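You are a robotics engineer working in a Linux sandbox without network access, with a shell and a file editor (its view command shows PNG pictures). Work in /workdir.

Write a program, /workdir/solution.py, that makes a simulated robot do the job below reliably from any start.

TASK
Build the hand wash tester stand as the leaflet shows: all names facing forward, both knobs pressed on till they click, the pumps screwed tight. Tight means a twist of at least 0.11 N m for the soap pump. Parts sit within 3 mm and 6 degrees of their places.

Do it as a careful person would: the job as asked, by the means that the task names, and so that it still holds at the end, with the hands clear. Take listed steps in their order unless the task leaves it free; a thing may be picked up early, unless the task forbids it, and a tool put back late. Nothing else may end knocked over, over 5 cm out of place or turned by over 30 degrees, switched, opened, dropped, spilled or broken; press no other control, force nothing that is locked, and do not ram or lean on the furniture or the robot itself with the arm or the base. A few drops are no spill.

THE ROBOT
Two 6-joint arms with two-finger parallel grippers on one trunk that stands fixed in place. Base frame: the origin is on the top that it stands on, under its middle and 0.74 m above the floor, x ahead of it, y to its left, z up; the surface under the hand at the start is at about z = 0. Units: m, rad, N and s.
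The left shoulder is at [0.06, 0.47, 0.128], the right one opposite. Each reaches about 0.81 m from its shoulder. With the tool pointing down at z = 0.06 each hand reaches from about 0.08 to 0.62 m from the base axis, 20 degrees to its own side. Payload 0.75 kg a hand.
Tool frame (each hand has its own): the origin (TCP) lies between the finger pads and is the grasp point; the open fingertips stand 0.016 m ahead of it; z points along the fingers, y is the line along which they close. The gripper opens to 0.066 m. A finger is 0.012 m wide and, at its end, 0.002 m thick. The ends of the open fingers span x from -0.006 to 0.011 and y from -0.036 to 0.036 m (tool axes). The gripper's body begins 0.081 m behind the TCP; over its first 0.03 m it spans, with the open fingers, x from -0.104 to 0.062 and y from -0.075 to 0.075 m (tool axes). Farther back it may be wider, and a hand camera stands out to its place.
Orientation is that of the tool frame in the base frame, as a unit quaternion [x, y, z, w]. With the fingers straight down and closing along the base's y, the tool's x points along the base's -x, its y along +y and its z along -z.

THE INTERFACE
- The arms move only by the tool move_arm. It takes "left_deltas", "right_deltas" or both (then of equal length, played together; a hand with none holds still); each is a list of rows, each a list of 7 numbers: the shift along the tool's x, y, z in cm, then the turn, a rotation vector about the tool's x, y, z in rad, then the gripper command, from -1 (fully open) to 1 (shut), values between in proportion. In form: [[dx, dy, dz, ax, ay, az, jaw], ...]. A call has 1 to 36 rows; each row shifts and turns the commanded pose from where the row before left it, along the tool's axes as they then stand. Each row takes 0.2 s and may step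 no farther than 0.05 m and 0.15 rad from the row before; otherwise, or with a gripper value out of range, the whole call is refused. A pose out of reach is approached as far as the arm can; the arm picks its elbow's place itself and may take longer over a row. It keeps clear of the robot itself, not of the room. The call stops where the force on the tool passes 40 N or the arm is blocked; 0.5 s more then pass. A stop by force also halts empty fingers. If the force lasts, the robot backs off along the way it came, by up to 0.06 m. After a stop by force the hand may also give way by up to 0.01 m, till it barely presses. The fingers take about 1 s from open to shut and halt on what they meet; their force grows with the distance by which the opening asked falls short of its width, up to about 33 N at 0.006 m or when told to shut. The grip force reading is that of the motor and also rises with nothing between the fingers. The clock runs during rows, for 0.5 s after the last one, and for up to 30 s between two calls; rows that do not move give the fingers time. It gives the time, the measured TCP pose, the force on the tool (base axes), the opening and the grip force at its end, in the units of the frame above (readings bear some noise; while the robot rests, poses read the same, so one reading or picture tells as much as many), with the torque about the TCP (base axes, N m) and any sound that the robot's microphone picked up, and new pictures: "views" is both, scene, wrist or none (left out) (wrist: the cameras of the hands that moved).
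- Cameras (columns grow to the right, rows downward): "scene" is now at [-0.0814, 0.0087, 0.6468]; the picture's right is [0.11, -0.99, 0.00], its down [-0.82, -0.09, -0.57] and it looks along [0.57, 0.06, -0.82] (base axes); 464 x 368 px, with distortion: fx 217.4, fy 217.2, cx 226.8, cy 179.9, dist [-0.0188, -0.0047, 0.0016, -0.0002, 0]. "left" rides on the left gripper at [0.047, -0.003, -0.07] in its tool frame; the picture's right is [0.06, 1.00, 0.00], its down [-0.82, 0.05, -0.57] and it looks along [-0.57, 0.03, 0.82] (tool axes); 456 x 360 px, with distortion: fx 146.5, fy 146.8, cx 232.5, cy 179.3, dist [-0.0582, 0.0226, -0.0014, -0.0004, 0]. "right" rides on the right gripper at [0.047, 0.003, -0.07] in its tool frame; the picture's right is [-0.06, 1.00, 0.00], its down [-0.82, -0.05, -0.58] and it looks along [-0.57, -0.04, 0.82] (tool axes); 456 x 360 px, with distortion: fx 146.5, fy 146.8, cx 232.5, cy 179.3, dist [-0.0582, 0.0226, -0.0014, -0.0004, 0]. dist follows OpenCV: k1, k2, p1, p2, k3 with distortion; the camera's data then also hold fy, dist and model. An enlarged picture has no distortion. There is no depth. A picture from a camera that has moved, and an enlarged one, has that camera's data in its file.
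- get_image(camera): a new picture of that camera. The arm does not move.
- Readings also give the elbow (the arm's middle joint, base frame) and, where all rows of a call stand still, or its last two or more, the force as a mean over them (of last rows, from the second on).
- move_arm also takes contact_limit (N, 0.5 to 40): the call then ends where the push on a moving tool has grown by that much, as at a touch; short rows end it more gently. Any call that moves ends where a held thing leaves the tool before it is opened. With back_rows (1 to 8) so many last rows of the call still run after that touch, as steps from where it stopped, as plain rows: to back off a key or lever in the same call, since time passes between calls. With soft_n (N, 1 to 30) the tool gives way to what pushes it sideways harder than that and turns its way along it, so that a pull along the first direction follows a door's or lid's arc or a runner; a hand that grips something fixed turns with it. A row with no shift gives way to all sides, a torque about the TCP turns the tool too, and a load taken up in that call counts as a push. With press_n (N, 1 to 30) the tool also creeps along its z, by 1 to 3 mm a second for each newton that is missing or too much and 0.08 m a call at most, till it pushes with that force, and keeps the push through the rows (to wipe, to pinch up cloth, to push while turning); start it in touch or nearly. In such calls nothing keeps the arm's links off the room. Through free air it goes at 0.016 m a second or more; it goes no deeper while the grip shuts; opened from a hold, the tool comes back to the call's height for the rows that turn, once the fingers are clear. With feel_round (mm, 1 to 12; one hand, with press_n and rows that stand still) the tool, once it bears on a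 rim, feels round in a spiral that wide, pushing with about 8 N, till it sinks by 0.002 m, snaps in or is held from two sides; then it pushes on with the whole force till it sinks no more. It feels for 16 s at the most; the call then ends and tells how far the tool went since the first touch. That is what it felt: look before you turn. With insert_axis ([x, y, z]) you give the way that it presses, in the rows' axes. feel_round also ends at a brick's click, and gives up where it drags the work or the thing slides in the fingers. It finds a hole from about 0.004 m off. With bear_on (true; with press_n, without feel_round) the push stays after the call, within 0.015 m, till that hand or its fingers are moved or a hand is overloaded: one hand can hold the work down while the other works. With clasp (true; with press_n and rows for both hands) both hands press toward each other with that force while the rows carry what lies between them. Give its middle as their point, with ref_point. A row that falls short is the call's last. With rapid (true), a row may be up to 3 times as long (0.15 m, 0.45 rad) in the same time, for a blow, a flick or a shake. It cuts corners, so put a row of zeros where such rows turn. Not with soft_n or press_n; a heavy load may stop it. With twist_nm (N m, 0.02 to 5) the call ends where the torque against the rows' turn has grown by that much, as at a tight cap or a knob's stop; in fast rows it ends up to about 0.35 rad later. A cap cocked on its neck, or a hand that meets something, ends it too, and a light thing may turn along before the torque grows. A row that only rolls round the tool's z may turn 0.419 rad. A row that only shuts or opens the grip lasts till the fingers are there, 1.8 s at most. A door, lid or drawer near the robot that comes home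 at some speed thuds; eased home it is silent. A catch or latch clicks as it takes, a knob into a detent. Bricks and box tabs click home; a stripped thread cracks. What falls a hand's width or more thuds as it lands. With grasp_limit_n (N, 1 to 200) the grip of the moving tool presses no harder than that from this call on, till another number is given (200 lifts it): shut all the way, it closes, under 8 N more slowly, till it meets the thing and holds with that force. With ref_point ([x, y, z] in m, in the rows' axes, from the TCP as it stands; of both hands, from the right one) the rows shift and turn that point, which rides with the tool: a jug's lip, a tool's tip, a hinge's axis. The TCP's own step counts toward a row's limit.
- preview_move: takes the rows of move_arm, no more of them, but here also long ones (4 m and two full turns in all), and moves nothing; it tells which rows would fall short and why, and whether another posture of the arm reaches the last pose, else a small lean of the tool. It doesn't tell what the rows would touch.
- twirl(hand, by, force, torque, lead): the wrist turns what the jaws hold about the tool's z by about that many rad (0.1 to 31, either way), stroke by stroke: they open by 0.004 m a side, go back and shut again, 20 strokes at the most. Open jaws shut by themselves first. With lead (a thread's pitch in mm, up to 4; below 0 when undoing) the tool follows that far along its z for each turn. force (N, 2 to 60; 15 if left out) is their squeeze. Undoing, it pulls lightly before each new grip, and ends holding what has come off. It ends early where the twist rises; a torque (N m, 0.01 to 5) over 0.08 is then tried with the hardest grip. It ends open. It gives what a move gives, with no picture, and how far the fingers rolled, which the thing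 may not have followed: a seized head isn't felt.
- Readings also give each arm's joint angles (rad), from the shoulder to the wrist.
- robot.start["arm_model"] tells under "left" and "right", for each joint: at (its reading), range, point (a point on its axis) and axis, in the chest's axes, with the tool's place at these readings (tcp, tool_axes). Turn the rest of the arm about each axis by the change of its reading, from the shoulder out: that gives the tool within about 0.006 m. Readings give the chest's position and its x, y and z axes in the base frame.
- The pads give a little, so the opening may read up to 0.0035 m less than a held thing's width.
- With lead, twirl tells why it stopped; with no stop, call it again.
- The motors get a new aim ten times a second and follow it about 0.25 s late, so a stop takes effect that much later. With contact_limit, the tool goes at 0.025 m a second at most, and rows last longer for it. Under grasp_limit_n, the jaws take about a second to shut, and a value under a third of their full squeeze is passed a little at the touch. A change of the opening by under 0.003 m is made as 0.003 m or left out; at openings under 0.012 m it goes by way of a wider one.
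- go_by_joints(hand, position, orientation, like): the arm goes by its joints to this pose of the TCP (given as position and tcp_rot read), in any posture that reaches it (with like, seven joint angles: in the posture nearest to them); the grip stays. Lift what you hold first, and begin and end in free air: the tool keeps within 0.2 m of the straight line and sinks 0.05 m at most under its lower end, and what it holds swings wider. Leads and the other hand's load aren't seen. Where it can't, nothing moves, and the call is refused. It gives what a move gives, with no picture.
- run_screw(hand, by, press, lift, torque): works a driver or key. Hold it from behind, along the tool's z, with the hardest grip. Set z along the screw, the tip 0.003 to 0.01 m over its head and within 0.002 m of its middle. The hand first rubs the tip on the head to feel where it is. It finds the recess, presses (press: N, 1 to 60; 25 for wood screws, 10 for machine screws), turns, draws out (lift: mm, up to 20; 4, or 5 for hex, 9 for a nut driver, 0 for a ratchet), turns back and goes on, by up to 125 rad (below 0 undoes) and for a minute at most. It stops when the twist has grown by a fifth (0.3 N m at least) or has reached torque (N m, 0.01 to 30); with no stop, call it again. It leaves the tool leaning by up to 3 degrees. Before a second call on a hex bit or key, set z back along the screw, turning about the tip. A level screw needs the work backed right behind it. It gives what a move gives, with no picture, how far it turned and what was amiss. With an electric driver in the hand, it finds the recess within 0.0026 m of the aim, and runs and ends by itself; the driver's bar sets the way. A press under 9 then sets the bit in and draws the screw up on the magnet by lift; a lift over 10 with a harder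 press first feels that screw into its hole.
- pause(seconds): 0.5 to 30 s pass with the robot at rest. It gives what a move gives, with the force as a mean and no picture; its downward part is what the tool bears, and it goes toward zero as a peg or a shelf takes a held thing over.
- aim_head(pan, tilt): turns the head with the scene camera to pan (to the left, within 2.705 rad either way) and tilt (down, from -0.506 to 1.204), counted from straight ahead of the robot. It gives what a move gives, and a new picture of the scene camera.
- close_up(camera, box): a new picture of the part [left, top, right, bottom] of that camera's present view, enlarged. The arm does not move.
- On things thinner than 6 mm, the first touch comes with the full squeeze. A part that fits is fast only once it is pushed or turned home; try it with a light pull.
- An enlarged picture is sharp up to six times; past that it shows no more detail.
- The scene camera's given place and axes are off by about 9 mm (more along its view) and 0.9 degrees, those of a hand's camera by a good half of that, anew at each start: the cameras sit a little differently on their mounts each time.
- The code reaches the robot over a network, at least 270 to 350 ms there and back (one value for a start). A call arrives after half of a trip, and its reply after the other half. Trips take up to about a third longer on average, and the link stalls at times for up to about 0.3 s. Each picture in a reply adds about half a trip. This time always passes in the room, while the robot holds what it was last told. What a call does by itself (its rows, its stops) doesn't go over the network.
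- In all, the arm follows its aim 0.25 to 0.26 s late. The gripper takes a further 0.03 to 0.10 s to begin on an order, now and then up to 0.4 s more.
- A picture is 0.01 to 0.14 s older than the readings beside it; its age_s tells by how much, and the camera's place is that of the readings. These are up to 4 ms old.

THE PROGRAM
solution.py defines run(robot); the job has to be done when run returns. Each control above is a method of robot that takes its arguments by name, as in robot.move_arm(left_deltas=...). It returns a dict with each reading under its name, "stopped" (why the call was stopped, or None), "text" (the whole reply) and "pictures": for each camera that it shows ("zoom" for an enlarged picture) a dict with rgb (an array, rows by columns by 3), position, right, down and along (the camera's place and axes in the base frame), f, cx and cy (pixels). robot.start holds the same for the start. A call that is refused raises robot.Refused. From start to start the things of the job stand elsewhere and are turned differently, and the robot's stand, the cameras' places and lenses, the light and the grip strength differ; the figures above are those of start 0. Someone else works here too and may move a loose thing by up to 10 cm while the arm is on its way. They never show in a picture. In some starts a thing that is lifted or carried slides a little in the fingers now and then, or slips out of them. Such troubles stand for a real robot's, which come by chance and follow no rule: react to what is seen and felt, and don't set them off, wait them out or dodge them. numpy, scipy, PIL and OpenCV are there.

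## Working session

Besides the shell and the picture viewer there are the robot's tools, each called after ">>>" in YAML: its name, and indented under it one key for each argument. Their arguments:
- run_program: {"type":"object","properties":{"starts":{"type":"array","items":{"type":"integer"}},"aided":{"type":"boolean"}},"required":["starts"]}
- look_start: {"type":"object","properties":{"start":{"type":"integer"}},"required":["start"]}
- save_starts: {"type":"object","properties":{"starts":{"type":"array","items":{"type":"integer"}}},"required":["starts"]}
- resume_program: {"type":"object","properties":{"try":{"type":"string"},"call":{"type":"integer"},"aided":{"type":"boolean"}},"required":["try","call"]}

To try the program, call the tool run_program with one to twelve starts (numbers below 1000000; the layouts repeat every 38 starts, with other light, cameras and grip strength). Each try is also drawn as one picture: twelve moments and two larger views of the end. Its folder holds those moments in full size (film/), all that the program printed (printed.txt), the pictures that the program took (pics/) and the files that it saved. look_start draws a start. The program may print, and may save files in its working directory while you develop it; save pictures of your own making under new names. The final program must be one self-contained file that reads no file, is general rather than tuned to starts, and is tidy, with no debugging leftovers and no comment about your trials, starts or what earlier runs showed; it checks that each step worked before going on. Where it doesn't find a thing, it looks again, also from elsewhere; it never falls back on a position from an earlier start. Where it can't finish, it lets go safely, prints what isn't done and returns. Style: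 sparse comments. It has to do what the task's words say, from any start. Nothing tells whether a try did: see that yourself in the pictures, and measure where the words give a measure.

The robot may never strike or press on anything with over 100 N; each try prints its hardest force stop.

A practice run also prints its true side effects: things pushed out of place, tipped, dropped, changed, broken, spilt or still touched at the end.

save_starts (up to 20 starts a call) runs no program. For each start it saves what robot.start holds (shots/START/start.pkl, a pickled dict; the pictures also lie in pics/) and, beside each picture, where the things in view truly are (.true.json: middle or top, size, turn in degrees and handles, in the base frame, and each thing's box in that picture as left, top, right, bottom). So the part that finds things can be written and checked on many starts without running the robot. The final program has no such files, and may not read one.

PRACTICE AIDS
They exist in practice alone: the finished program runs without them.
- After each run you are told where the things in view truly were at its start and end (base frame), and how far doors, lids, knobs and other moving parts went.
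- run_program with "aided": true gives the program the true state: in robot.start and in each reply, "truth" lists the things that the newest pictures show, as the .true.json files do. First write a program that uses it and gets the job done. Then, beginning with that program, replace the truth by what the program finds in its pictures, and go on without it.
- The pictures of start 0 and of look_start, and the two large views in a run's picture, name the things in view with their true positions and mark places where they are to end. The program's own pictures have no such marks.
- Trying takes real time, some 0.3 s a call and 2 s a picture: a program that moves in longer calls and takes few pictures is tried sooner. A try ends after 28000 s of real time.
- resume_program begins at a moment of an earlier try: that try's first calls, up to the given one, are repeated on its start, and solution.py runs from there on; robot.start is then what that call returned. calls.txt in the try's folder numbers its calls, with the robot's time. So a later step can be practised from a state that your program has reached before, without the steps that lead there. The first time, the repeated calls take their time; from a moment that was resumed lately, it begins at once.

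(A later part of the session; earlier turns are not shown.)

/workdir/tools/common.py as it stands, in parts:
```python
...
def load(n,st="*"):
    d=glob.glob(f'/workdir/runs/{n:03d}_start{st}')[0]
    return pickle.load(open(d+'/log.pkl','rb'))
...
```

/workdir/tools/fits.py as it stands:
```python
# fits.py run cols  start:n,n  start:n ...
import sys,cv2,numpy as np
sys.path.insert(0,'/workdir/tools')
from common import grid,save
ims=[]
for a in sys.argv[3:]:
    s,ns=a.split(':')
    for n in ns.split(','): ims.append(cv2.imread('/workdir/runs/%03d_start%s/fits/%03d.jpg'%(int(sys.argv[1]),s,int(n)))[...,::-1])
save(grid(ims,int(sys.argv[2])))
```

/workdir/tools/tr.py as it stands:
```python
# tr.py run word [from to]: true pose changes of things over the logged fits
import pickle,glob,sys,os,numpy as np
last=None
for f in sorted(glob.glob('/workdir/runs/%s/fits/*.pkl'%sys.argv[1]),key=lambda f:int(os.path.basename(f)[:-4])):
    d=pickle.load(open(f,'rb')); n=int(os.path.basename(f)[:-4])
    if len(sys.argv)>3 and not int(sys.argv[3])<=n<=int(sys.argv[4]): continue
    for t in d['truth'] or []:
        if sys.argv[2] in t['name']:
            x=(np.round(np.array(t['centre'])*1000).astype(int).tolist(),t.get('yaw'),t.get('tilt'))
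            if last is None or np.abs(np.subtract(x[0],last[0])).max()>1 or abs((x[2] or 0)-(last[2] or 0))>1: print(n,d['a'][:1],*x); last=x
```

```bash
cd /workdir && cat src/40_room.py src/70_plan.py
```

```text
# ---------------------------------------------------------------- keeping clear

WALL_Y, WALL_X, CRUISE = 0.572, 0.745, 0.12
FIXTURES = [  # the robot's own foot, trunk, head and shoulders, and the space beside the work area
    Shape(9).drum(52, 0, 45).solids[0],
    block((-0.03, -0.03, 0), (0.03, 0.03, 0.8)),
    block((-0.16, -0.07, 0.55), (0.03, 0.07, 0.8)),
    *[Shape(9).drum(105, 0, 80, at=(60, y)).solids[0] for y in (-470, 470)],
    block((0.17, -1.0, 0), (0.52, -0.462, 0.05)),
    block((0.5, -1.0, 0), (0.75, -0.6, 0.3)),
]
UNSEEN = [block((0, -0.45, 0), (0.7, 0.5, 0.11)),  # kept out of till the table has been surveyed
          Solid([(x, y, z) for y in (-0.3, 0.33) for x, z in ((0.49, 0), (0.64, 0.28), (0.75, 0.28), (0.75, 0))])]
TABLE = np.array([(0.02, -0.47), (0.68, 0.52)])


def clearance(balls, obstacles, cap=0.05, floor=True):
    """The least gap, for each set of balls, to the table, the walls and the obstacles."""
    centres, radii = balls[..., :3], balls[..., 3]
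    gaps = np.minimum(WALL_Y - centres[..., 1], WALL_X - centres[..., 0])
    gaps = np.minimum((np.minimum(gaps, centres[..., 2] + 0.003) if floor else gaps) - radii, cap)
    for solid, pose in obstacles:
        corners = carry(pose, solid.corners)
        low, high = corners.min(0), corners.max(0)
        near = centres[..., 2] < high[2] + radii + cap
        for axis in (0, 1):
            near &= np.abs(centres[..., axis] - (low[axis] + high[axis]) / 2) < (high[axis] - low[axis]) / 2 + radii + cap
        if near.any():
            gaps[near] = np.minimum(gaps[near], solid.gap(carry(inv(pose), centres[near])) - radii[near])
    return gaps.min(-1)


def ramp(arm, a, b, pace=1.0):
    """Evenly spaced joint angles from a to b, one for each row of a move."""
    probe = arm.tool(np.linspace(a, b, 9))
    length = norm(np.diff(probe[:, :3, 3], axis=0), axis=1).max() * 8
    angle = norm(rotvec((inv(probe[:-1]) @ probe[1:])[:, :3, :3]), axis=1).max() * 8
    n = int(max(length / 0.04, angle / 0.135, np.abs(b - a).max() / 0.18) / pace) + 1
    return np.linspace(a, b, n + 1)[1:]


class Room:
    """The robot, the things on its table, and free ways between them."""

    def __init__(self, robot):
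        self.link = Link(robot)
        self.head = Camera(self.link, "scene")
        self.arms = [Arm(self.link, "left"), Arm(self.link, "right")]
        self.things, self.unseen = make_things(), UNSEEN
        self.base, self.picture, self.ready = self.things[0], None, False

    def all(self, kind):
        return [thing for thing in self.things if thing.kind is kind]

    def other(self, arm):
        return self.arms[arm is self.arms[0]]

    @property
    def bearer(self):
        return next((arm for arm in self.arms if arm.held), None)

    def put_base(self, pose):
        self.base.pose = pose
        for thing in self.things:
            if thing.placed:
                thing.pose = None if pose is None else pose @ thing.seat

    def screens(self, *ignored):
        return [(solid, thing.pose) for thing in self.things if thing.pose is not None and thing not in ignored
                for solid in thing.shape.solids]

    def obstacles(self, *ignored):
        return [(solid, np.eye(4)) for solid in FIXTURES + self.unseen] + self.screens(*ignored)

    @staticmethod
    def moving_balls(arm, path):
        balls = arm.balls(path, max(arm.opening, arm.jaw))
        if arm.held:
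            balls = np.concatenate([balls, place_balls(arm.tool(path) @ arm.grasp, arm.held.kind.balls)], -2)
        return balls

    def transit_gap(self, arm, path):
        balls, other = self.moving_balls(arm, path), self.other(arm)
        theirs = other.balls(other.q, other.opening)[::2]
        apart = norm(balls[:, ::2, None, :3] - theirs[:, :3], axis=-1) - balls[:, ::2, None, 3] - theirs[:, 3]
        return np.minimum(clearance(balls, self.obstacles(arm.held)), apart.min((1, 2)) - 0.02)

    def route(self, arm, goal, margin):
        start = arm.q
        ends = np.minimum(self.transit_gap(arm, np.array([start, goal])) - 0.003, margin)

        def free(a, b):
            path = ramp(arm, a, b, 0.35)
            along = [np.abs(path - end).max(1) for end in (start, goal)]
            needed = np.minimum(np.minimum(ends[0] + 0.04 * along[0], ends[1] + 0.04 * along[1]), margin)
            return np.all(self.transit_gap(arm, path) >= needed) and tilt(path) < tilt(np.array([start, goal])) + 0.45

        def tilt(path):
            return between((arm.tool(path) @ arm.grasp)[:, :3, 2], Z).max() if arm.held and arm.held.kind is BOTTLE else 0

        def raised(q):
            lifts = [shift(h * Z + back * unit(arm.shoulder - arm.tool(q)[:3, 3]) * [1, 1, 0])
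                     for h, back in ((0.04, 0), (0.08, 0.01), (0.13, 0.04), (0.18, 0.08))]
            ups = arm.solve(np.array(lifts) @ arm.tool(q))
            return [up for up in ups if arm.leeway(up) > 0 and np.abs(up - q).max() < 1.5 and free(q, up)]

        def detour(q):
            height = self.moving_balls(arm, q)[:, 2].min()
            return height + 3 * far * max(CRUISE - height, 0)

        far = norm((arm.tool(start) - arm.tool(goal))[:2, 3]) > 0.06
        firsts, lasts = [start] + raised(start), [goal] + raised(goal)
        for first, last in sorted(itertools.product(firsts, lasts), key=lambda pair: sum(map(detour, pair))):
            if free(first, last):
                return [first, last, goal]
        rng = np.random.default_rng(0)
        for width in np.linspace(0.1, 0.8, 250):
            first, last = firsts[rng.integers(len(firsts))], lasts[rng.integers(len(lasts))]
            via = first + (last - first) * rng.uniform(0, 1, 6) + rng.normal(0, width, 6) * [0.5, 0.5, 0.7, 1, 1, 1]
            if arm.leeway(via) > 0 and free(first, via) and free(via, last):
                return [first, via, last, goal]
        raise Failed(f"no free way for the {arm.name} arm")

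    def travel(self, arm, pose, margin=0.02):
        stops = [arm.q] + self.route(arm, arm.solve(pose), margin)
        path = np.vstack([ramp(arm, a, b) for a, b in zip(stops, stops[1:]) if (a != b).any()] + stops[-1:])[:-1]
        if len(path) > 2:
            path = np.vstack([path[:-1], path[-1] + np.outer([0.4, 0.1, 0], path[-2] - path[-1])])
        arm.follow(path)

    def park(self, *arms):
        for arm in arms or self.arms:
            attitudes = spin(Z, circle(12)) @ frame(arm.origin[:3, :3]) if arm.held else spin(Y, [np.pi])
            q = arm.solve(shift((0.36, 0.43 * arm.side, 0.29)) @ attitudes)
            ease = np.minimum(np.minimum(arm.leeway(q), 10 * self.transit_gap(arm, q)), 0.3)
            goal = q[np.argmax(ease - 0.03 * np.abs(q - arm.q).max(1))]
            if np.abs(arm.q - goal).max() > 0.15:
                self.travel(arm, arm.tool(goal))


# ---------------------------------------------------------------- choosing grasps

WIDE, NARROW = 0.014, 0.008  # how much wider than a thing the fingers open
PAST_NOZZLE = 0.024  # a pump that is let go may swing round, and its nozzle must not catch on a finger


def way_out(kind, pose):
    """The lift that frees a thing from where it rests."""
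    return pose[:3, 2] * kind.hover if pose[2, 2] > 0.9 else 0.04 * Z


def usable(thing, grasps):
    """The grasps in which the hand touches the thing with its pads alone."""
    solids, good = [(solid, np.eye(4)) for solid in thing.shape.solids], np.zeros(len(grasps), bool)
    for width in np.unique(thing.kind.widths[thing.kind.widths < OPEN]):
        chosen = thing.kind.width(grasps) == width
        hands = inv(grasps[chosen]) @ shift(np.outer([0, -0.01, -0.025], Z))[:, None]
        good[chosen] = clearance(place_balls(hands, hand_balls(width + 0.004)), solids, 0.002, floor=False).min(0) > 0
    return grasps[good]


def merits(room, arm, thing, poses, grasps, slack=NARROW):
    """How good each grasp is for taking or leaving the thing at each pose; -inf where it can't be done."""
    kind = thing.kind
    grace = (len(grasps) == 1) + min(thing.failures / 4, 1.5)  # for a grasp that is chosen already, or hard to find
    least_gap, least_leeway = 0.001 - 0.002 * grace, 0.06 - 0.05 * min(grace, 1.2)
    tools = poses[:, None] @ inv(grasps)
    merit = np.full(tools.shape[:2], -np.inf)
    level = np.abs(tools[..., 2, 1]) < (0.2 if kind.sides and not thing.crooked else 0.55)
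    for width in np.unique(kind.widths):
        chosen = level & (tools[..., 2, 2] < -0.1) & (kind.width(grasps) == width)
        if not chosen.any():
            continue
        _, first, copies = np.unique(tools[chosen].round(4).reshape(-1, 16) + 0.0, True, True, axis=0)
        tool, lift = tools[chosen][first], way_out(kind, poses[0])
        q = arm.solve(np.array([tool @ shift(-f * kind.standoff * Z) for f in (0, 0.25, 0.55, 1)]
                               + [shift(f * lift) @ tool for f in (0.5, 1)]))
        leeway = np.minimum(arm.leeway(q).min(0), 0.9 - np.abs(q - q[0]).max((0, 2)))
        gap, reached = np.full(len(tool), -1.0), leeway > least_leeway
        if reached.any():
            balls = arm.balls(q[:, reached], width + slack) * [1, 1, 1, 1.15]
            gap[reached] = clearance(balls, room.obstacles(thing), 0.012).min(0)
        worth = (np.log(np.maximum(gap, 3e-4) / 0.012) + 0.5 * np.log(np.clip(leeway, 1e-3, 0.35) / 0.35)
                 - 0.7 * between(tool[:, :3, 2], -Z) ** 2 - 3 * np.abs(tool[:, 2, 1]) - 0.1 * np.abs(q[0, :, 3])
                 - 0.3 * (tool @ arm.mount)[:, 2, 2] - 0.5 * (width < 0.015) + 1000 * np.minimum(gap, 0))
        merit[chosen] = np.where(gap > least_gap, worth, -np.inf)[copies.ravel()]
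    hold = kind.hold(grasps)
    held = (grasps @ shift(kind.holds[hold]))[:, :3, 3]
    if kind is PUMP:  # its tube should be in view
        merit -= 4 * np.maximum(0.7 - between(grasps[:, :3, 2], arm.mount[:3, 3] - held), 0)
    return merit - 300 * (held[:, 2] - kind.depth) - 2.5 * (hold > 0)


def widest(room, arm, thing, pose, grasp, most):
    """The most slack that the fingers have room for in a grasp, or 0."""
    return max((slack for slack in np.linspace(NARROW, most, 4)
                if merits(room, arm, thing, pose[None], grasp[None], slack) > -np.inf), default=0)


def best_carry(room, thing, takes, poses):
    """For each pose the best way to bring the thing there: (merit, arm, grasp)."""
    best = [(-np.inf, None, None)] * len(poses)
    for arm, (grasps, taking) in takes.items():
        if len(grasps):
            total = merits(room, arm, thing, poses, grasps) + taking
            best = [max(old, (row.max(), arm, grasps[row.argmax()]), key=lambda way: way[0])
                    for old, row in zip(best, total)]
    return best


def feasible(room, thing, poses):
    """For each arm the grasps that work at any of the poses, and their merits. Failures shuffle their order."""
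    grasps, ways, rng = usable(thing, thing.kind.grasps), {}, np.random.default_rng(thing.failures)
    for arm in room.arms:
        merit = merits(room, arm, thing, poses, grasps).max(0) + rng.normal(0, 0.2 * max(thing.failures - 1, 0), len(grasps))
        ways[arm] = grasps[merit > -np.inf], merit[merit > -np.inf]
    return ways


def firm(kind, ways):
    """Only the grasps that serve to put a thing in its place."""
    return {arm: [column[(kind.hold(way[0]) == 0) & (np.abs(way[0][:, 1, 2]) < 0.7)] for column in way]
            for arm, way in ways.items()}


def free_spots(room, thing):
    """Places to set a thing down, those first that both arms reach well."""
    points, radius = table_grid(0.02), min(thing.kind.radius, 0.055)
    balls = np.append(points + 0.02 * Z, np.full((len(points), 1), 0.7 * radius if thing.kind is BOTTLE else radius), 1)
    gaps = clearance(balls[:, None], room.obstacles(thing), floor=False)
    reach = np.max([norm(points - arm.shoulder, axis=1) for arm in room.arms], 0)
    spots = []
    for k in np.argsort(np.maximum(reach, 0.55) - 3 * gaps):
        if gaps[k] > 0.015 and points[k, 0] > 0.09 and all(norm(points[k] - other) > 0.05 for other in spots):
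            spots.append(points[k])
    return spots[:20]


def staging_poses(room, thing, spot, rest):
    poses = shift(spot) @ spin(Z, circle(12)) @ rest
    free = clearance(place_balls(poses, thing.kind.balls), room.obstacles(thing), floor=False) > 0.004
    return poses[free & (carry(rest, thing.shape.corners)[:, 2].min() > -0.004)]


def plan_detour(room, thing, takes, goals):
    """Where to set a thing down so that it can be taken anew and brought to its place: (arm, grasp, pose)."""
    kind, spots, options = thing.kind, free_spots(room, thing), []
    toppled = kind is BOTTLE and thing.rest[2, 2] < 0.9
    if toppled and spots:  # it has to stand up first
        goals = shift(spots[0]) @ spin(Z, circle(12))
    wants = firm(kind, feasible(room, thing, goals))
    rests = kind.rests[:1 if kind in (BOTTLE, PUMP) and not toppled else 2]
    rests = {tuple((rest @ face)[2, :3].round(3)): kind.resting(rest @ face) for rest in rests for face in kind.faces}
    for spot in spots:
        for rest in rests.values():
            poses = staging_poses(room, thing, spot, rest)
            there = best_carry(room, thing, takes, poses) if len(poses) else []
            if any(arm for _, arm, _ in there):
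                upright = (10 if toppled else 2) * rest[2, :3] @ goals[0, 2, :3]
                options += [(merit + max(onward[0], -30) + upright, arm, grasp, pose) for (merit, arm, grasp), onward, pose
                            in zip(there, best_carry(room, thing, wants, poses), poses) if arm]
        if sum(option[0] > -7 for option in options) > 8:
            break
    if not options:
        raise Failed(f"no hand can move the {thing.name}")
    note("detour", max(o[0] for o in options), len(options))
    return max(options, key=lambda option: option[0])[1:]


def free_seats(room, thing):
    """The poses on the base that the thing may end in."""
    kind = thing.kind
    if kind.sides:
        return thing.seat @ (kind.faces if kind is BAR else inv(kind.faces[[np.argmax(thing.evidence)]]))
    taken = [other.seat[0, 3] for other in room.all(kind) if other.placed]
    xs = [x for x in (POST_X if kind is KNOB else POCKET_X) if not np.isclose(x * MM, taken).any()]
    height = THREAD_TOP if kind is PUMP else BAR_Z + BAR_THICKNESS
    return np.concatenate([seat(x, ROW_Y, height) @ spin(Z, circle(24)) for x in xs])


def plan(room, thing, takes, direct=True):
    """The next carry: (arm, grasp, seat, None), or (arm, grasp, None, a pose on the table) if it needs a new grasp."""
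    seats = free_seats(room, thing)
    goals = room.base.pose @ seats
    carries = best_carry(room, thing, firm(thing.kind, takes), goals)
    ways = [(merit + 15 * norm(goal[:3, 3] - arm.shoulder) * (thing.kind is PUMP), arm, grasp, seat, None)
            for (merit, arm, grasp), goal, seat in zip(carries, goals, seats) if arm]
    if ways and direct and thing.front_known:
        return max(ways, key=lambda way: way[0])[1:]
    arm, grasp, pose = plan_detour(room, thing, takes, goals)
    return arm, grasp, None, pose
```

```bash
cd /workdir && cat src/80_handling.py src/90_job.py
```

```text
# ---------------------------------------------------------------- taking and placing

def refit(room, thing, view, pose, spreads, axes=np.eye(3)):
    """Fits a thing that most likely is at `pose`. The farther off a fit lies, the better it has to be."""
    kind, pivot = thing.kind, carry(pose, thing.kind.holds[0])

    def sight(spread, tone):
        return Sight(view, kind.shape, tone, Guess(pose, spread, pivot, axes), screens=room.screens(thing))

    def unmoved(tone):
        result = sight(np.minimum(spreads[0], (1, 1, 1, 0.3, 0.3, 0.3)), tone)
        fit([result], (1.5, 1, 0.8))
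        return result

    still = unmoved(thing.tone)
    if still.coloured and 0.3 < still.share < 0.8:  # in deep shade its edges show no colour
        still = max(still, unmoved("metal"), key=lambda option: option.share)
    old_edges = still.pixels(np.vstack([still.points, kind.shape.ridges]))
    for spread, tries in zip(spreads, (1,) if still.share > 0.8 else (16,) if still.share > 0.42 else (16, 150)):
        moved = fit_from_many(sight(spread, thing.tone), tries)
        change = offset(pose, moved.thing.pose, pivot) / np.repeat([0.004, 8 * DEG], 3)
        margin = 0.45 if kind is KNOB else min(0.12 + 0.04 * change @ change, 0.3)
        new_edges = np.sum(norm(moved.pixels(moved.points)[moved.good, None] - old_edges, axis=2).min(1) > 2.5)
        support = new_edges if kind is TILE else moved.count
        if moved.share > max(still.share + margin, 0.6 if kind is PUMP else 0.68) and support > 10:
            return moved
    return still


def check_hold(arm):
    if arm.opening < arm.held.kind.width(arm.grasp) - 0.008:
        thing, arm.held = arm.held, None
        thing.lose(arm.pose[:3, 3])
        raise Failed(f"the {thing.name} slipped out of the fingers")


def see_held(room, arm, view):
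    """Updates how the held thing sits in the fingers. Returns what it hides."""
    check_hold(arm)
    thing, spreads = arm.held, [(4, 0.6, 4, 1.5, 8, 1.5), (7, 0.6, 7, 1.5, 22, 1.5)]
    sight = refit(room, thing, view, view.tool @ arm.grasp, spreads, view.tool[:3, :3])
    note("held", thing.name, sight.share, sight.count, offset(arm.grasp, inv(view.tool) @ sight.thing.pose, carry(arm.grasp, thing.kind.holds[0])) / U6, show=[sight])
    thing.quality = sight.share
    if sight.share > 0.55:
        arm.grasp = inv(view.tool) @ sight.thing.pose
    return [(solid, view.tool @ arm.grasp) for solid in thing.shape.solids]


def reach_in(arm, tool, opening, distance):
    """Moves the fingers along their own line to a pose."""
    near = tool @ shift(-0.008 * Z)
    arm.jaw = opening
    arm.glide(tool @ shift(-distance * Z), near, step=0.008, dwell=2, contact_limit=18)
    arm.learn(near)
    arm.glide(tool, start=near, step=0.003)
    note("at grasp", offset(tool, arm.pose, tool[:3, 3]) / U6)


def take(room, arm, thing, grasp):
    kind, width = thing.kind, thing.kind.width(grasp)
    arm.jaw = OPEN
    visit(room, arm, thing.pose @ inv(grasp) @ shift(-kind.standoff * Z))
    if not measure(room, thing, arm.shoot(thing.corners, 25), 6):
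        raise Lost(thing)
    slack = widest(room, arm, thing, thing.pose, grasp, WIDE)
    if not slack or not len(usable(thing, grasp[None])):
        raise Failed(f"the {thing.name} needs another grasp")
    tool = thing.pose @ inv(grasp)
    reach_in(arm, tool, width + slack, 0.85 * kind.standoff)
    arm.grip(0, grasp_limit_n=200)
    note("gripped", thing.name, arm.opening * 1000, arm.reading("gripper_force"))
    if not -0.005 < arm.opening - width < 0.003:
        raise Failed(f"the fingers missed the {thing.name}")
    slid = carry(inv(arm.pose) @ thing.pose - grasp, kind.holds[kind.hold(grasp)])
    arm.held, arm.grasp, arm.origin = thing, shift(slid * [1, 0, 1]) @ grasp, shift(way_out(kind, thing.pose)) @ tool
    thing.pose, thing.crooked, thing.tumbled = None, False, False
    arm.glide(arm.origin, step=0.008)
    see_held(room, arm, arm.shoot())


def let_go(arm, distance, slack=0):
    thing, arm.held = arm.held, None
    if thing:
        thing.pose = arm.pose @ arm.grasp
    arm.grip(arm.opening + max(slack, NARROW) + MM)
    arm.glide(arm.pose @ shift(-distance * Z), step=0.01)


def look_at_stand(room, arm):
    view = arm.shoot()
    if not see_base(room, view, see_held(room, arm, view) if arm.held else ()):
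        raise Lost(room.base)


def check_seat(room, arm, thing):
    """Looks closely whether a thing sits in its place."""
    sight = refit(room, thing, arm.shoot(thing.corners, 15), thing.pose, [(2, 2, 4, 5, 5, 3), (3, 3, 6, 12, 12, 5)])
    error = offset(thing.pose, sight.thing.pose, thing.middle)
    note("seated", thing.name, sight.share, sight.cover, error / U6, show=[sight])
    if sight.count < 0.5 * (sight.outline.sum() - 15):
        raise Lost(thing)
    if norm(error[:2]) > 0.004 or error[2] > 0.0028 or norm(error[3:]) > 5.5 * DEG:
        thing.pose, thing.placed, thing.done, thing.crooked = sight.thing.pose, False, False, True
        raise Failed(f"the {thing.name} sits badly")


def inspect(room, base):
    """A last look at the tiles, which nothing locks in their slots."""
    target, front = (base.pose @ seat(0, SLOT_Y, BASE_TOP))[:3, 3], unit(Z - base.pose[:3, 1])
    arm, pose = best_viewpoint(room, target, (0.2, 0.27), lambda eyes: 3 * unit(eyes - target) @ front, base.failures)
    arm.jaw = OPEN
    visit(room, arm, pose)
    if not see_base(room, arm.shoot(base.corners)):
        raise Lost(base)
    for tile in room.all(TILE):
        check_seat(room, arm, tile)
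    base.done = True


def push_till_click(arm, clicks):
    """Pushes straight down, harder and harder, till more than so many clicks have been heard."""
    start = arm.pose
    with suppress(Failed):
        for force in (7, 12, 17, 22, 26, 30, 33, 34):
            if arm.link.clicks == clicks and (start - arm.pose)[2, 3] < 0.01:
                arm.lean(force * Z)
                note("lean", arm.reading("contact_force"), (arm.pose - start)[:3, 3] / MM)
    arm.take_over()
    return arm.link.clicks > clicks


def feel_in(arm, place, start, width):
    """Lowers the held thing from just over its place and feels it in. True if it gets there."""
    kind, home = arm.held.kind, place @ inv(arm.grasp)

    def miss():
        return offset(home, arm.pose, place[:3, 3])

    inward = 0.001 * unit((arm.shoulder - home[:3, 3]) * [1, 1, 0])  # a push sends the soft arm outward
    arm.glide(*[shift(inward + (kind.entry + h) * Z) @ home for h in (0.007, -0.006)], start=start, step=0.003)
    note("before", miss() / U6)
    on_rim = miss()[2] > kind.entry - 0.004
    if on_rim:
        arm.press(10, feel_round=width)
    cocked = on_rim and kind is PUMP and miss()[2] > 0.0005
    if cocked:
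        note("cocked", miss() / U6)
        arm.glide(home, step=0.002)
    if cocked or not on_rim or kind.sides and miss()[2] > 0.003:
        arm.press(10, 2 * DEG * bool(kind.sides) * np.sin(np.arange(1, 13) * np.pi / 3), arm.pose[2, :3])
    note("felt", miss() / U6, arm.opening * 1000)
    check_hold(arm)
    return miss()[2] < (0.003 if kind is PUMP else 0.0055) and norm(miss()[:2]) < 0.0075


def insert(room, arm, seat):
    """Lines the held thing up over its seat by the hand's camera and puts it in."""
    thing, kind, clicks = arm.held, arm.held.kind, room.link.clicks

    def tool_at(height):
        return room.base.pose @ seat @ shift(height * Z) @ inv(arm.grasp)

    def look():
        """Returns how far beside its seat the thing points."""
        look_at_stand(room, arm)
        change = np.abs(offset(planned, tool_at(0), planned[:3, 3]))
        if thing.quality < 0.38 or np.any(change > np.repeat([0.01, 6 * DEG], 3)):
            raise Failed(f"the {thing.name} has slid in the fingers")
        return norm(offset(tool_at(0), arm.pose, carry(room.base.pose @ seat, kind.shape.corners[:, 2].min() * Z))[:2])

    def go_to(*heights):
        arm.glide(*map(tool_at, heights), step=0.006, dwell=2)
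        arm.learn(tool_at(heights[-1]))

    planned = tool_at(0)
    visit(room, arm, tool_at(kind.hover))
    for attempt in range(3):
        for _ in range(4):
            if look() < 0.0035 or kind is not PUMP:  # a pump's tube enters from up here
                break
            go_to(kind.hover + 0.008, kind.hover)
        top = tool_at(kind.entry + 0.012)
        go_to(0.95 * kind.hover, kind.entry + 0.012)
        if look() < 0.009 and (arm.pose - top)[2, 3] < 0.011 and feel_in(arm, room.base.pose @ seat, top, 6 + attempt):
            thing.done = kind is KNOB and push_till_click(arm, clicks)
            thing.seat, thing.placed = seat, True
            slack = widest(room, arm, thing, room.base.pose @ seat, arm.grasp, PAST_NOZZLE) if kind is PUMP else 0
            let_go(arm, kind.standoff, slack)
            arm.grip(OPEN)
            room.put_base(room.base.pose)
            if kind.sides:
                look_at_stand(room, arm)
                check_seat(room, arm, thing)
            return
        arm.glide(shift(0.6 * kind.entry * Z) @ arm.pose, tool_at(kind.hover), step=0.006)
    if kind is KNOB and thing.dropped:  # upside down it looks much the same
        arm.grasp = arm.grasp @ shift(2 * kind.middle) @ spin(Y, np.pi)
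    raise Failed(f"the {thing.name} won't go in")


def set_down(room, arm, pose):
    thing, kind = arm.held, arm.held.kind
    visit(room, arm, shift(0.035 * Z) @ pose @ inv(arm.grasp))
    see_held(room, arm, arm.shoot())
    near = shift(0.008 * Z) @ pose @ inv(arm.grasp)
    arm.glide(near, step=0.006, dwell=2)
    arm.learn(near)
    arm.glide(shift(-0.0095 * Z) @ near, start=near, step=0.003)
    let_go(arm, kind.standoff)
    arm.grip(OPEN)
    thing.pose, thing.rest = pose, kind.resting(pose)
    if not measure(room, thing, arm.shoot(thing.corners, 25), 5):
        raise Lost(thing)


def bring(room, thing):
    """Moves a thing to its seat, or else to a place from where that can be done."""
    fresh = not room.bearer
    if fresh:
        if thing.pose is None:
            raise Failed(f"the {thing.name} is nowhere to be seen")
        find_front(room, thing)
        arm, grasp, _, _ = plan(room, thing, feasible(room, thing, thing.pose[None]))
        note("take", thing.name, arm.name, thing.middle, (thing.pose @ inv(grasp))[:3, 2])
        take(room, arm, thing, grasp)
    arm = room.bearer
    _, _, seat, pose = plan(room, thing, {arm: (arm.grasp[None], np.zeros(1))}, fresh or thing.failures % 2)
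    if seat is None:
        note("stage", pose[:3, 3])
        thing.detours += 1
        set_down(room, arm, pose)
    else:
        note("insert", seat[0, 3], (room.base.pose @ seat @ inv(arm.grasp))[:3, 2])
        insert(room, arm, seat)


def check_name(room, thing):
    """Reads once more, on the stand, which way a name faces."""
    thing.evidence = np.where(thing.kind.faces[:, 2, 2] > 0, 0.3 * thing.evidence, -10)
    measure(room, thing, room.head.shoot(thing.corners, 4), 1)
    note("name", thing.name, thing.evidence)
    if thing.evidence.argmax():
        read_faces(room, thing)
    room.put_base(room.base.pose)
    if thing.evidence.max() > thing.evidence[0] + 1:
        thing.placed, thing.crooked = False, True
        raise Failed(f"the name on the {thing.name} doesn't face forward")
    thing.done = True


def from_above(room, arm, thing, height, angles, opening):
    """Upright poses of the pads' middle over a thing on the stand, and their joint angles; only the free ones."""
    tools = shift(thing.pose[:3, 3] + height * Z) @ spin(Z, angles) @ spin(Y, np.pi) @ shift(-PADS)
    q = arm.solve(tools)
    free = (arm.leeway(q - arm.zero) > 0.02) & (clearance(arm.balls(q, opening), room.obstacles(thing)) > 0)
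    return tools[free], q[free]


def nearest_arm(room, thing, height, opening):
    for arm in sorted(room.arms, key=lambda arm: norm(arm.shoulder - thing.middle)):
        if len(from_above(room, arm, thing, height, circle(12), opening)[0]):
            return arm
    raise Failed(f"no hand reaches over the {thing.name}")


def press_home(room, knob):
    """Pushes a knob that hasn't clicked with the fingertips."""
    arm, clicks = nearest_arm(room, knob, 0.034, 0.006), room.link.clicks
    tools, q = from_above(room, arm, knob, 0.034, circle(12), 0.006)
    tool, before, arm.jaw = tools[np.argmin(np.abs(q[:, 5]))], knob.middle, 0.006
    visit(room, arm, shift(0.05 * Z) @ tool)
    look_at_stand(room, arm)
    reach_in(arm, shift(knob.middle - before) @ tool, 0.006, 0.04)
    knob.done = push_till_click(arm, clicks)
    arm.glide(shift(0.05 * Z) @ tool)
    if not knob.done:
        knob.placed, knob.crooked = not knob.failures % 2, True
        raise Failed("the knob didn't click")


# ---------------------------------------------------------------- the job

def get_ready(room):
    room.park()
    room.head.wide = View(room.link.call("aim_head", pan=0, tilt=1.0)["pictures"]["scene"])
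    find_base(room)
    if not calibrate(room, room.base):
        raise Failed("the hands' pictures of the base don't agree")
    find_leaflet(room)
    room.ready = True


def count_knobs(room):
    """After a pop either knob may be loose, till as many clicks stand as there are knobs on."""
    knobs = [knob for knob in room.all(KNOB) if knob.placed]
    if room.link.clicks != sum(knob.done for knob in knobs):
        for knob in knobs:
            knob.done = room.link.clicks >= len(knobs)


def next_thing(room):
    """In the leaflet's order; within a step, far places first, and things that gave trouble last."""
    for kind in PARTS + (BASE,):
        things = [thing for thing in room.all(kind) if not thing.done]
        if things:
            def rank(thing):
                far = carry(room.base.pose, thing.seat[:3, 3])[1] if kind.name_zone and room.base.pose is not None else 0
                return thing.failures + thing.detours - 3 * (thing.placed or thing.lost_at is not None), far
            return room.bearer.held if room.bearer else min(things, key=rank)


def work_on(room, thing):
    if room.bearer:
        check_base(room)
        see_held(room, room.bearer, room.bearer.shoot())
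    else:
        refresh(room, thing)
    checkpoint(room)  # note(
    if thing is room.base:
        inspect(room, thing)
    elif not thing.placed:
        bring(room, thing)
    elif thing.kind is BAR:
        thing.done = True
    else:
        {KNOB: press_home, PUMP: screw}.get(thing.kind, check_name)(room, thing)


def recover(room):
    """Frees the hands after a failed step. A thing that is still held stays in the hand."""
    for arm in room.arms:
        with suppress(Failed):
            arm.take_over()
            if arm.held:
                arm.grip(0)
                check_hold(arm)
        for _ in range(4 if arm.held else 2):
            with suppress(Failed):
                if arm.pose[2, 3] < 0.2:
                    if not arm.held and arm.jaw < arm.opening - 0.002:
                        arm.grip(arm.opening + (PAST_NOZZLE if on_collar(arm) else NARROW))
                    arm.glide(shift(0.025 * Z) @ arm.pose if arm.held else arm.pose @ shift(-0.03 * Z))


def leave(room):
    """Puts down what is still held and takes the hands away."""
    arm = room.bearer
    if arm:
        with suppress(Failed):
            visit(room, arm, arm.origin)
            arm.glide(shift(-way_out(arm.held.kind, arm.origin @ arm.grasp)) @ arm.origin, step=0.005, contact_limit=18)
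        with suppress(Failed):
            let_go(arm, 0.06)
    for arm in room.arms:
        with suppress(Failed):
            room.park(arm)


def carry_out(room):
    while thing := next_thing(room) if room.ready else room.base:
        if max(thing.failures + thing.detours, room.base.failures) > 14:
            return
        try:
            work_on(room, thing) if room.ready else get_ready(room)
        except (Failed, ValueError, cv2.error) as failure:  # a fit breaks down on a picture that shows too little
            print(f"{thing.name}: {failure}")
            note("FAILED", thing.name, str(failure))
            thing.failures += 1
            recover(room)
        count_knobs(room)


def run(robot):
    room = Room(robot)
    for arm in room.arms:
        arm.take_over()
    carry_out(room)
    leave(room)
    undone = [thing.name for thing in room.things if thing.kind in PARTS and not thing.done]
    print("The stand is built." if room.base.done else "Not done: " + ", ".join(undone + ["the last check"]))
    finale(room)  # note(
```

```bash
cd /workdir && python tools/tr.py 034_start140 "pump" 2>&1 | head -40; python tools/fits.py 34 3 140:202,205,210,215,217,221
```

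```text
1 ('base',) [196, -368, 19] -56.0 100
1 ('base',) [558, -327, 19] -144.0 100
1 ('base',) [46, -167, 19] 30.0 100
1 ('base',) [111, -58, 19] 83.0 100
2 ('base',) [196, -368, 19] -56.0 100
2 ('base',) [558, -327, 19] -144.0 100
2 ('base',) [46, -167, 19] 30.0 100
2 ('base',) [111, -58, 19] 83.0 100
3 ('base',) [196, -368, 19] -56.0 100
3 ('base',) [558, -327, 19] -144.0 100
3 ('base',) [46, -167, 19] 30.0 100
3 ('base',) [111, -58, 19] 83.0 100
4 ('base',) [196, -368, 19] -56.0 100
4 ('base',) [558, -327, 19] -144.0 100
4 ('base',) [46, -167, 19] 30.0 100
4 ('base',) [111, -58, 19] 83.0 100
5 ('base',) [196, -368, 19] -56.0 100
5 ('base',) [558, -327, 19] -144.0 100
5 ('base',) [46, -167, 19] 30.0 100
5 ('base',) [111, -58, 19] 83.0 100
6 ('base',) [196, -368, 19] -56.0 100
6 ('base',) [558, -327, 19] -144.0 100
6 ('base',) [46, -167, 19] 30.0 100
6 ('base',) [111, -58, 19] 83.0 100
7 ('base',) [196, -368, 19] -56.0 100
7 ('base',) [558, -327, 19] -144.0 100
7 ('base',) [46, -167, 19] 30.0 100
7 ('base',) [111, -58, 19] 83.0 100
8 ('base',) [196, -368, 19] -56.0 100
8 ('base',) [558, -327, 19] -144.0 100
8 ('base',) [46, -167, 19] 30.0 100
8 ('base',) [111, -58, 19] 83.0 100
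9 ('base',) [196, -368, 19] -56.0 100
9 ('base',) [558, -327, 19] -144.0 100
9 ('base',) [46, -167, 19] 30.0 100
9 ('base',) [111, -58, 19] 83.0 100
10 ('leaflet',) [196, -368, 19] -56.0 100
10 ('leaflet',) [558, -327, 19] -144.0 100
10 ('leaflet',) [46, -167, 19] 30.0 100
10 ('leaflet',) [111, -58, 19] 83.0 100
```

View /workdir/view/a.png

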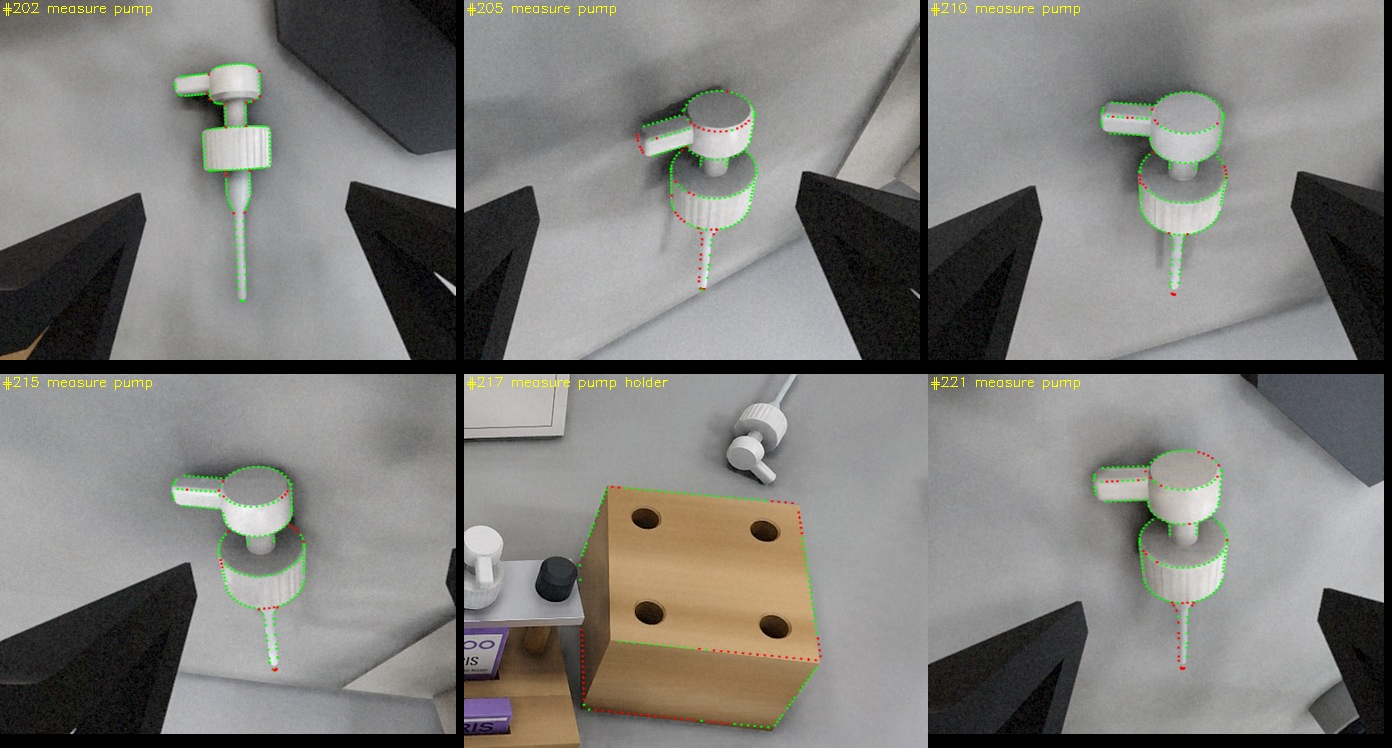

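```bash
cd /workdir && cat tools/tr.py; python tools/tr.py 034_start140 "pump holder" 2>&1 | tail -8; ls runs | tail -15; ls runs/034_start140 | head; cat src/85_screwing.py
```

```text
# tr.py run word [from to]: true pose changes of things over the logged fits
import pickle,glob,sys,os,numpy as np
last=None
for f in sorted(glob.glob('/workdir/runs/%s/fits/*.pkl'%sys.argv[1]),key=lambda f:int(os.path.basename(f)[:-4])):
    d=pickle.load(open(f,'rb')); n=int(os.path.basename(f)[:-4])
    if len(sys.argv)>3 and not int(sys.argv[3])<=n<=int(sys.argv[4]): continue
    for t in d['truth'] or []:
        if sys.argv[2] in t['name']:
            x=(np.round(np.array(t['centre'])*1000).astype(int).tolist(),t.get('yaw'),t.get('tilt'))
            if last is None or np.abs(np.subtract(x[0],last[0])).max()>1 or abs((x[2] or 0)-(last[2] or 0))>1: print(n,d['a'][:1],*x); last=x
033_start25
033_start26
033_start27
034_start140
034_start141
034_start24
034_start26
034_start58
034_start59
034_start60
034_start61
034_start62
034_start63
034_start64
034_start65
calls.txt
cp_105.pkl
cp_133.pkl
cp_135.pkl
cp_158.pkl
cp_160.pkl
cp_181.pkl
cp_183.pkl
cp_204.pkl
cp_206.pkl
# ---------------------------------------------------------------- screwing pumps on

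THREAD, PITCH, COLLAR, GAPE = 4 * np.pi, 0.004 / (2 * np.pi), 0.022, 0.048
SNUG, TIGHT = 0.16, 0.24  # N m; well over the 0.11 asked for, as the wrist's friction blurs the reading


def nozzle_angle(pump):
    """How far the nozzle of a pump on the stand is turned from the front, anticlockwise."""
    return wrap(heading(pump.seat[:3, 0]) + (pump.nozzle or 0))


def advance(room, pump, angle, threaded):
    """Books a clockwise turn of a pump on the stand."""
    pump.wound = max(pump.wound + angle * threaded, 0)
    height = THREAD_TOP * MM - min(pump.wound, THREAD) * PITCH
    pump.seat = shift((*pump.seat[:2, 3], height)) @ spin(Z, nozzle_angle(pump) - angle)
    pump.pose, pump.nozzle = room.base.pose @ pump.seat, 0


def see_pump(room, arm, pump):
    """Looks down on a pump on its bottle: where its nozzle points, and whether it sits straight."""
    look_at_stand(room, arm)
    advance(room, pump, 0, False)
    view, screens = arm.shoot(carry(pump.pose, cage(26, 26, 0, 42, 0, 2)[:, :3])), room.screens(pump)
    spread, tries = ((1.5, 1.5, 3, 1, 1, 0), 16) if pump.wound > 5 else ((2.5, 2.5, 4, 8, 8, 0), 60)
    body = fit_from_many(Sight(view, PUMP.shape, "white", Guess(pump.pose, spread), screens=screens), tries)
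    find_nozzle(pump, body)
    guess = Guess(body.thing.pose @ spin(Z, pump.nozzle or 0), (1, 1, 1, 1, 1, 8))
    whole = Sight(view, pump_shape(0), "white", guess, screens=screens)
    fit([whole], (2, 1.2, 0.8))
    error, pump.nozzle = offset(pump.pose, whole.thing.pose, pump.pose[:3, 3]), 0
    note("pump", body.share, whole.share, error / U6, show=[whole])
    pump.crooked |= whole.share < 0.45 or between(whole.thing.pose[:3, 2], Z) > 6 * DEG
    if whole.share > 0.45 or not pump.wound:
        advance(room, pump, -error[5], pump.wound > 0)


def over_collar(room, arm, pump, aiming):
    """Where to grip the collar, beside the nozzle, and by how much the wrist has to roll to bring that to the front."""
    angles = heading(pump.pose[:3, 1]) + (pump.nozzle or 0) + np.add.outer([0, np.pi], np.linspace(-0.3, 0.3, 13)).ravel()
    tools, q = from_above(room, arm, pump, COLLAR, angles, GAPE)
    if not len(tools):
        raise Failed("no hand reaches over that pump")
    ways = [(max(wrist, 0.5 - wrist, abs(wrist + angle)) + 0.2 * abs(angle) if aiming else wrist, tool, angle)
            for tool, wrist in zip(tools, q[:, 5]) for angle in nozzle_angle(pump) % (2 * np.pi) - np.array([0, 2 * np.pi])]
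    return min(ways, key=lambda way: way[0])[1:]


def on_collar(arm):
    return 0.026 < arm.opening < 0.033


def stroke_left(arm):
    return JOINT_HIGH[5] - 0.02 + arm.zero[5] - arm.q[5]


def roll(room, arm, pump, angle, pace, twist):
    """Turns the gripped collar along its thread. True if that ends because the twist has grown by so much."""
    start = arm.q[5]
    angle = np.clip(angle, JOINT_LOW[5] + arm.zero[5] - start, stroke_left(arm))
    settling = [] if pump.wound else [0] * 5
    angles = settling + list(np.linspace(0, angle, int(abs(angle) / pace) + 4)[1:])
    reply = arm.press(3, angles, twist_nm=twist, ref_point=PADS.tolist())
    advance(room, pump, arm.q[5] - start, True)
    note("rolled", arm.q[5] - start, pump.wound, (carry(arm.pose, PADS) - pump.pose[:3, 3] - COLLAR * Z) / MM, arm.reading("torque")[2])
    if arm.opening < 0.026:
        raise Failed("the fingers came off the pump")
    return "torque" in (reply["stopped"] or "")


def reseat(room, arm, pump, angle):
    """Takes the gripped pump off its thread, turns it clockwise by the angle and sets it on again."""
    start, place = arm.pose, pump.pose

    def tool_at(height, angle):
        return place @ shift(height * Z) @ spin(Z, -angle) @ inv(arm.grasp)

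    arm.held, arm.grasp, pump.crooked = pump, inv(start) @ place, True
    arm.grasp[1, 3] = 0
    try:
        arm.glide(tool_at(0.007, 0), step=0.003)
        back = max(-0.5, JOINT_LOW[5] - 0.05 - arm.q[5])
        arm.glide(tool_at(0.009, back), start=tool_at(0.007, 0))
        note("pulled", (arm.pose - start)[2, 3] / MM, arm.reading("contact_force"))
        if (arm.pose - start)[2, 3] < 0.003:
            raise Failed("the pump doesn't come off its thread")
        top = tool_at(0.02, angle)
        arm.glide(*[tool_at(0.026, a) for a in np.linspace(back, angle, 7)], top, dwell=2)
        arm.learn(top)
        advance(room, pump, angle, False)
        pump.crooked = not feel_in(arm, pump.pose, top, 6)
    finally:
        arm.held = None


def wind(room, arm, pump):
    """One stroke with the collar gripped: fast while the thread runs free, slowly at its end. True if it is tight."""
    early = pump.wound < THREAD - 0.45 and roll(room, arm, pump, THREAD - 0.3 - pump.wound, 0.12, SNUG)
    twist = SNUG if pump.wound < THREAD - 1 else TIGHT
    if twist == TIGHT:
        arm.grip(0, grasp_limit_n=200)
    start, stops = carry(arm.pose, PADS), 0
    while stops < 2:
        if stroke_left(arm) < 0.3 or norm((carry(arm.pose, PADS) - start)[:2]) > 0.003:  # slipping pads roll aside
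            return False
        stops = stops + 1 if roll(room, arm, pump, np.clip(THREAD + 0.22 - pump.wound, 0.3, 0.55), 0.037, twist) else 0
    if early and pump.wound < 0.4 * THREAD:
        roll(room, arm, pump, -pump.wound, 0.08, 0.14)
        pump.wound, pump.crooked = 0, True
        raise Failed("the pump jams on its thread")
    return True


def screw(room, pump):
    """Screws a pump tight, with a new grip for each stroke. It starts facing forward, so it ends that way too."""
    arm, above, tight = nearest_arm(room, pump, COLLAR, GAPE), shift(0.05 * Z), False
    arm.jaw = OPEN
    visit(room, arm, above @ over_collar(room, arm, pump, not pump.wound)[0])
    for stroke in range(13):
        see_pump(room, arm, pump)
        if tight:
            pump.done = True
            return
        askew = pump.aimings < 4 and abs(nozzle_angle(pump)) > (3 + pump.aimings ** 2) * DEG
        aiming = not pump.wound and (askew or pump.crooked and stroke < 3)
        tool, angle = over_collar(room, arm, pump, aiming)
        room.travel(arm, above @ tool, 0.008)
        reach_in(arm, tool, GAPE, 0.045)
        arm.grip(0, grasp_limit_n=200 if aiming else 20)
        note("collar", arm.opening * 1000, (arm.pose - tool)[:3, 3] / MM, nozzle_angle(pump), pump.wound, aiming)
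        if not on_collar(arm):
            raise Failed("the fingers missed the pump's collar")
        if aiming:
            pump.aimings += 1
            reseat(room, arm, pump, angle)
        else:
            tight = wind(room, arm, pump)
        let_go(arm, 0.05, PAST_NOZZLE)
        arm.grip(OPEN)
    raise Failed("the pump doesn't get tight")
```

```bash
cd /workdir && python - <<'E'
import pickle,glob,os,numpy as np
for n in (1,100,200,204,205,206,209,210,211,214,215,216,217,221,225):
    d=pickle.load(open(f'runs/034_start140/fits/{n}.pkl','rb')) if os.path.exists(f'runs/034_start140/fits/{n}.pkl') else pickle.load(open(glob.glob(f'runs/034_start140/fits/*{n:03d}.pkl')[0],'rb'))
    if n==1: print([t['name'] for t in d['truth']])
    for t in d['truth'] or []:
        if 'hold' in t['name'] or 'rack' in t['name'] or 'block' in t['name']:
            print(n,t['name'],np.round(np.array(t['centre'])*1000),t.get('yaw'),t.get('tilt'),t.get('size'))
E
ls runs/034_start140 | grep -v cp_; sed -n '568,572p;586,590p;607,611p' runs/034_start140/calls.txt | cut -c1-400
```

```text
['tester base', 'pink tester bottle', 'pink scent tile', 'yellow tester bottle', 'yellow scent tile', 'green tester bottle', 'green scent tile', 'purple tester bottle', 'purple scent tile', 'locking bar', 'soap pump', 'soap pump', 'soap pump', 'soap pump', 'locking knob', 'locking knob']
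calls.txt
debug.txt
end.png
film
film.png
fits
pics
printed.txt
solution.py
568 1340.7 s close_up
569 1345.9 s move_arm
570 1346.2 s close_up
571 1350.7 s move_arm
572 1351.7 s go_by_joints
586 1379.0 s get_image
587 1383.6 s move_arm
588 1383.8 s close_up
589 1387.9 s move_arm
590 1388.9 s go_by_joints
607 1420.3 s get_image
608 1424.9 s move_arm
609 1425.2 s close_up
610 1429.7 s move_arm
611 1430.8 s go_by_joints
```

```bash
cd /workdir && cat tools/cp.py; grep -n "def visit" -A22 src/60_search.py; grep -n "def refresh" -A45 src/60_search.py
```

```text
# offline: room from a checkpoint, views from pics
exec(open('/workdir/tools/dev.py').read())
import os,json; os.makedirs('/tmp/w',exist_ok=True); os.chdir('/tmp/w'); exec(open('/workdir/exp/debug.py').read())
class Dummy:
    start=pickle.load(open('/workdir/shots/4/start.pkl','rb')); Refused=KeyError
    def pause(**k): return Dummy.start
def room_at(run,call): return restore(Dummy,run,call)
def pic(run,name):
    f='/workdir/runs/%s/pics/%s'%(run,name); d=json.load(open(f+'.json')); d['rgb']=cv2.imread(f+'.png')[...,::-1]; return View(d)
def logged(run,n,shape):
    d=pickle.load(open('/workdir/runs/%s/fits/%03d.pkl'%(run,n),'rb')); v=View(dict(d['raw'],rgb=cv2.imdecode(d['raw']['rgb'],1))); v.pose=d['pose']; v.tool=d['tool']; v.fingers=[(Solid(c),p) for c,p in d['fingers']]
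    g=Guess(np.eye(4)); g.__dict__.update(d['guess']); s=Sight(v,shape,d['tone'],g,screens=[(Solid(c),p) for c,p in d['screens']]); s.truth=d['truth']; s.a=d['a']; return s
def spot_case(run,name,cp):
    d=pickle.load(open('/workdir/runs/%s/spot_%s.pkl'%(run,name),'rb')); room=room_at(run,int(min(glob.glob('/workdir/runs/%s/cp_*'%run)).split('cp_')[1][:-4]))
    room.things=[t for t in make_things() if t.name in [x['name'] for x in d['things']]]; room.base=room.things[0]
    for t,x in zip(room.things,d['things']): t.__dict__.update(x); t.rest=next((r for r in t.kind.rests if np.allclose(r,t.rest)),t.rest)
    vs=[]
    for x in d['views']:
        v=View(dict(x['raw'],rgb=cv2.imdecode(x['raw']['rgb'],1))); v.pose=x['pose']; v.fingers=[(Solid(c),p) for c,p in x['fingers']]; vs.append(v)
    return room,room.things[d['i']],vs
261:def visit(room, arm, pose):
262-    room.park(room.other(arm))
263-    room.travel(arm, pose)
264-
265-
266-def look_closely(room, thing, worth, seed, rivals=()):
267-    arm, pose = best_viewpoint(room, thing.middle, (0.17, 0.4),
268-                               lambda eyes: worth(eyes) - norm(eyes - thing.middle, axis=1), seed)
269-    visit(room, arm, pose)
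270-    view = arm.shoot(thing.corners, 20 if rivals else 8)
271-    if rivals:
272-        decide(room, thing, rivals, view)
273-    if not measure(room, thing, view, 4):
274-        raise Lost(thing)
275-
276-
277-def explore(room, things, looks):
278-    """Searches with the hands' cameras, first where a thing was lost and where the scene camera can't see."""
279-    points, rng = table_grid(0.02) + 0.01 * Z, np.random.default_rng(looks)
280-    need = 0.03 + hidden(points, room.head.eye()[:3, 3], room.screens())
281-    need *= clearance(np.append(points, 0 * points[:, :1], 1)[:, None], room.obstacles(), floor=False) > 0.008
282-    need += sum(2 * np.exp(-(norm(points - thing.lost_at, axis=1) / 0.09) ** 2)
283-                for thing in things if thing.pose is None and thing.lost_at is not None)
413:def refresh(room, wanted):
414-    """Checks that the loose things are where they were, and looks for the ones that aren't."""
415-    before, room.picture = room.picture, check_base(room)
416-    if wanted.kind is PUMP:
417-        count_pumps(room)
418-    loose = [thing for thing in room.things if not thing.placed and thing.kind not in (BASE, LEAFLET, BAR_REST)]
419-    for thing in loose if before else ():
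420-        if thing.pose is None or hidden(thing.corners, room.head.eye()[:3, 3], room.screens(thing)).mean() > 0.6:
421-            continue
422-        uv = room.picture.project(thing.corners)
423-        patch = np.stack(np.meshgrid(*np.linspace(uv.min(0) - 2, uv.max(0) + 2, 30).T), -1)
424-        alike = np.corrcoef([sample(view.rgb, patch).ravel() for view in (before, room.picture)])[0, 1]
425-        if not alike > 0.9 and not measure(room, thing, room.head.shoot(thing.corners), 5):
426-            thing.lose(thing.middle)
427-    missing = [thing for thing in loose if thing.pose is None]
428-    if any(not thing.sought or thing is wanted for thing in missing):
429-        survey(room, missing)
430-        room.unseen = []
431-        explore(room, missing, 4 + 4 * wanted.failures * (wanted.pose is None))
432-    for thing in loose:
433-        thing.sought = thing.pose is None
434-    bar, rest = room.all(BAR) + room.all(BAR_REST)
435-    if rest.pose is None and bar.pose is not None:
436-        rest.pose = levelled(bar.pose)
437-
438-
```

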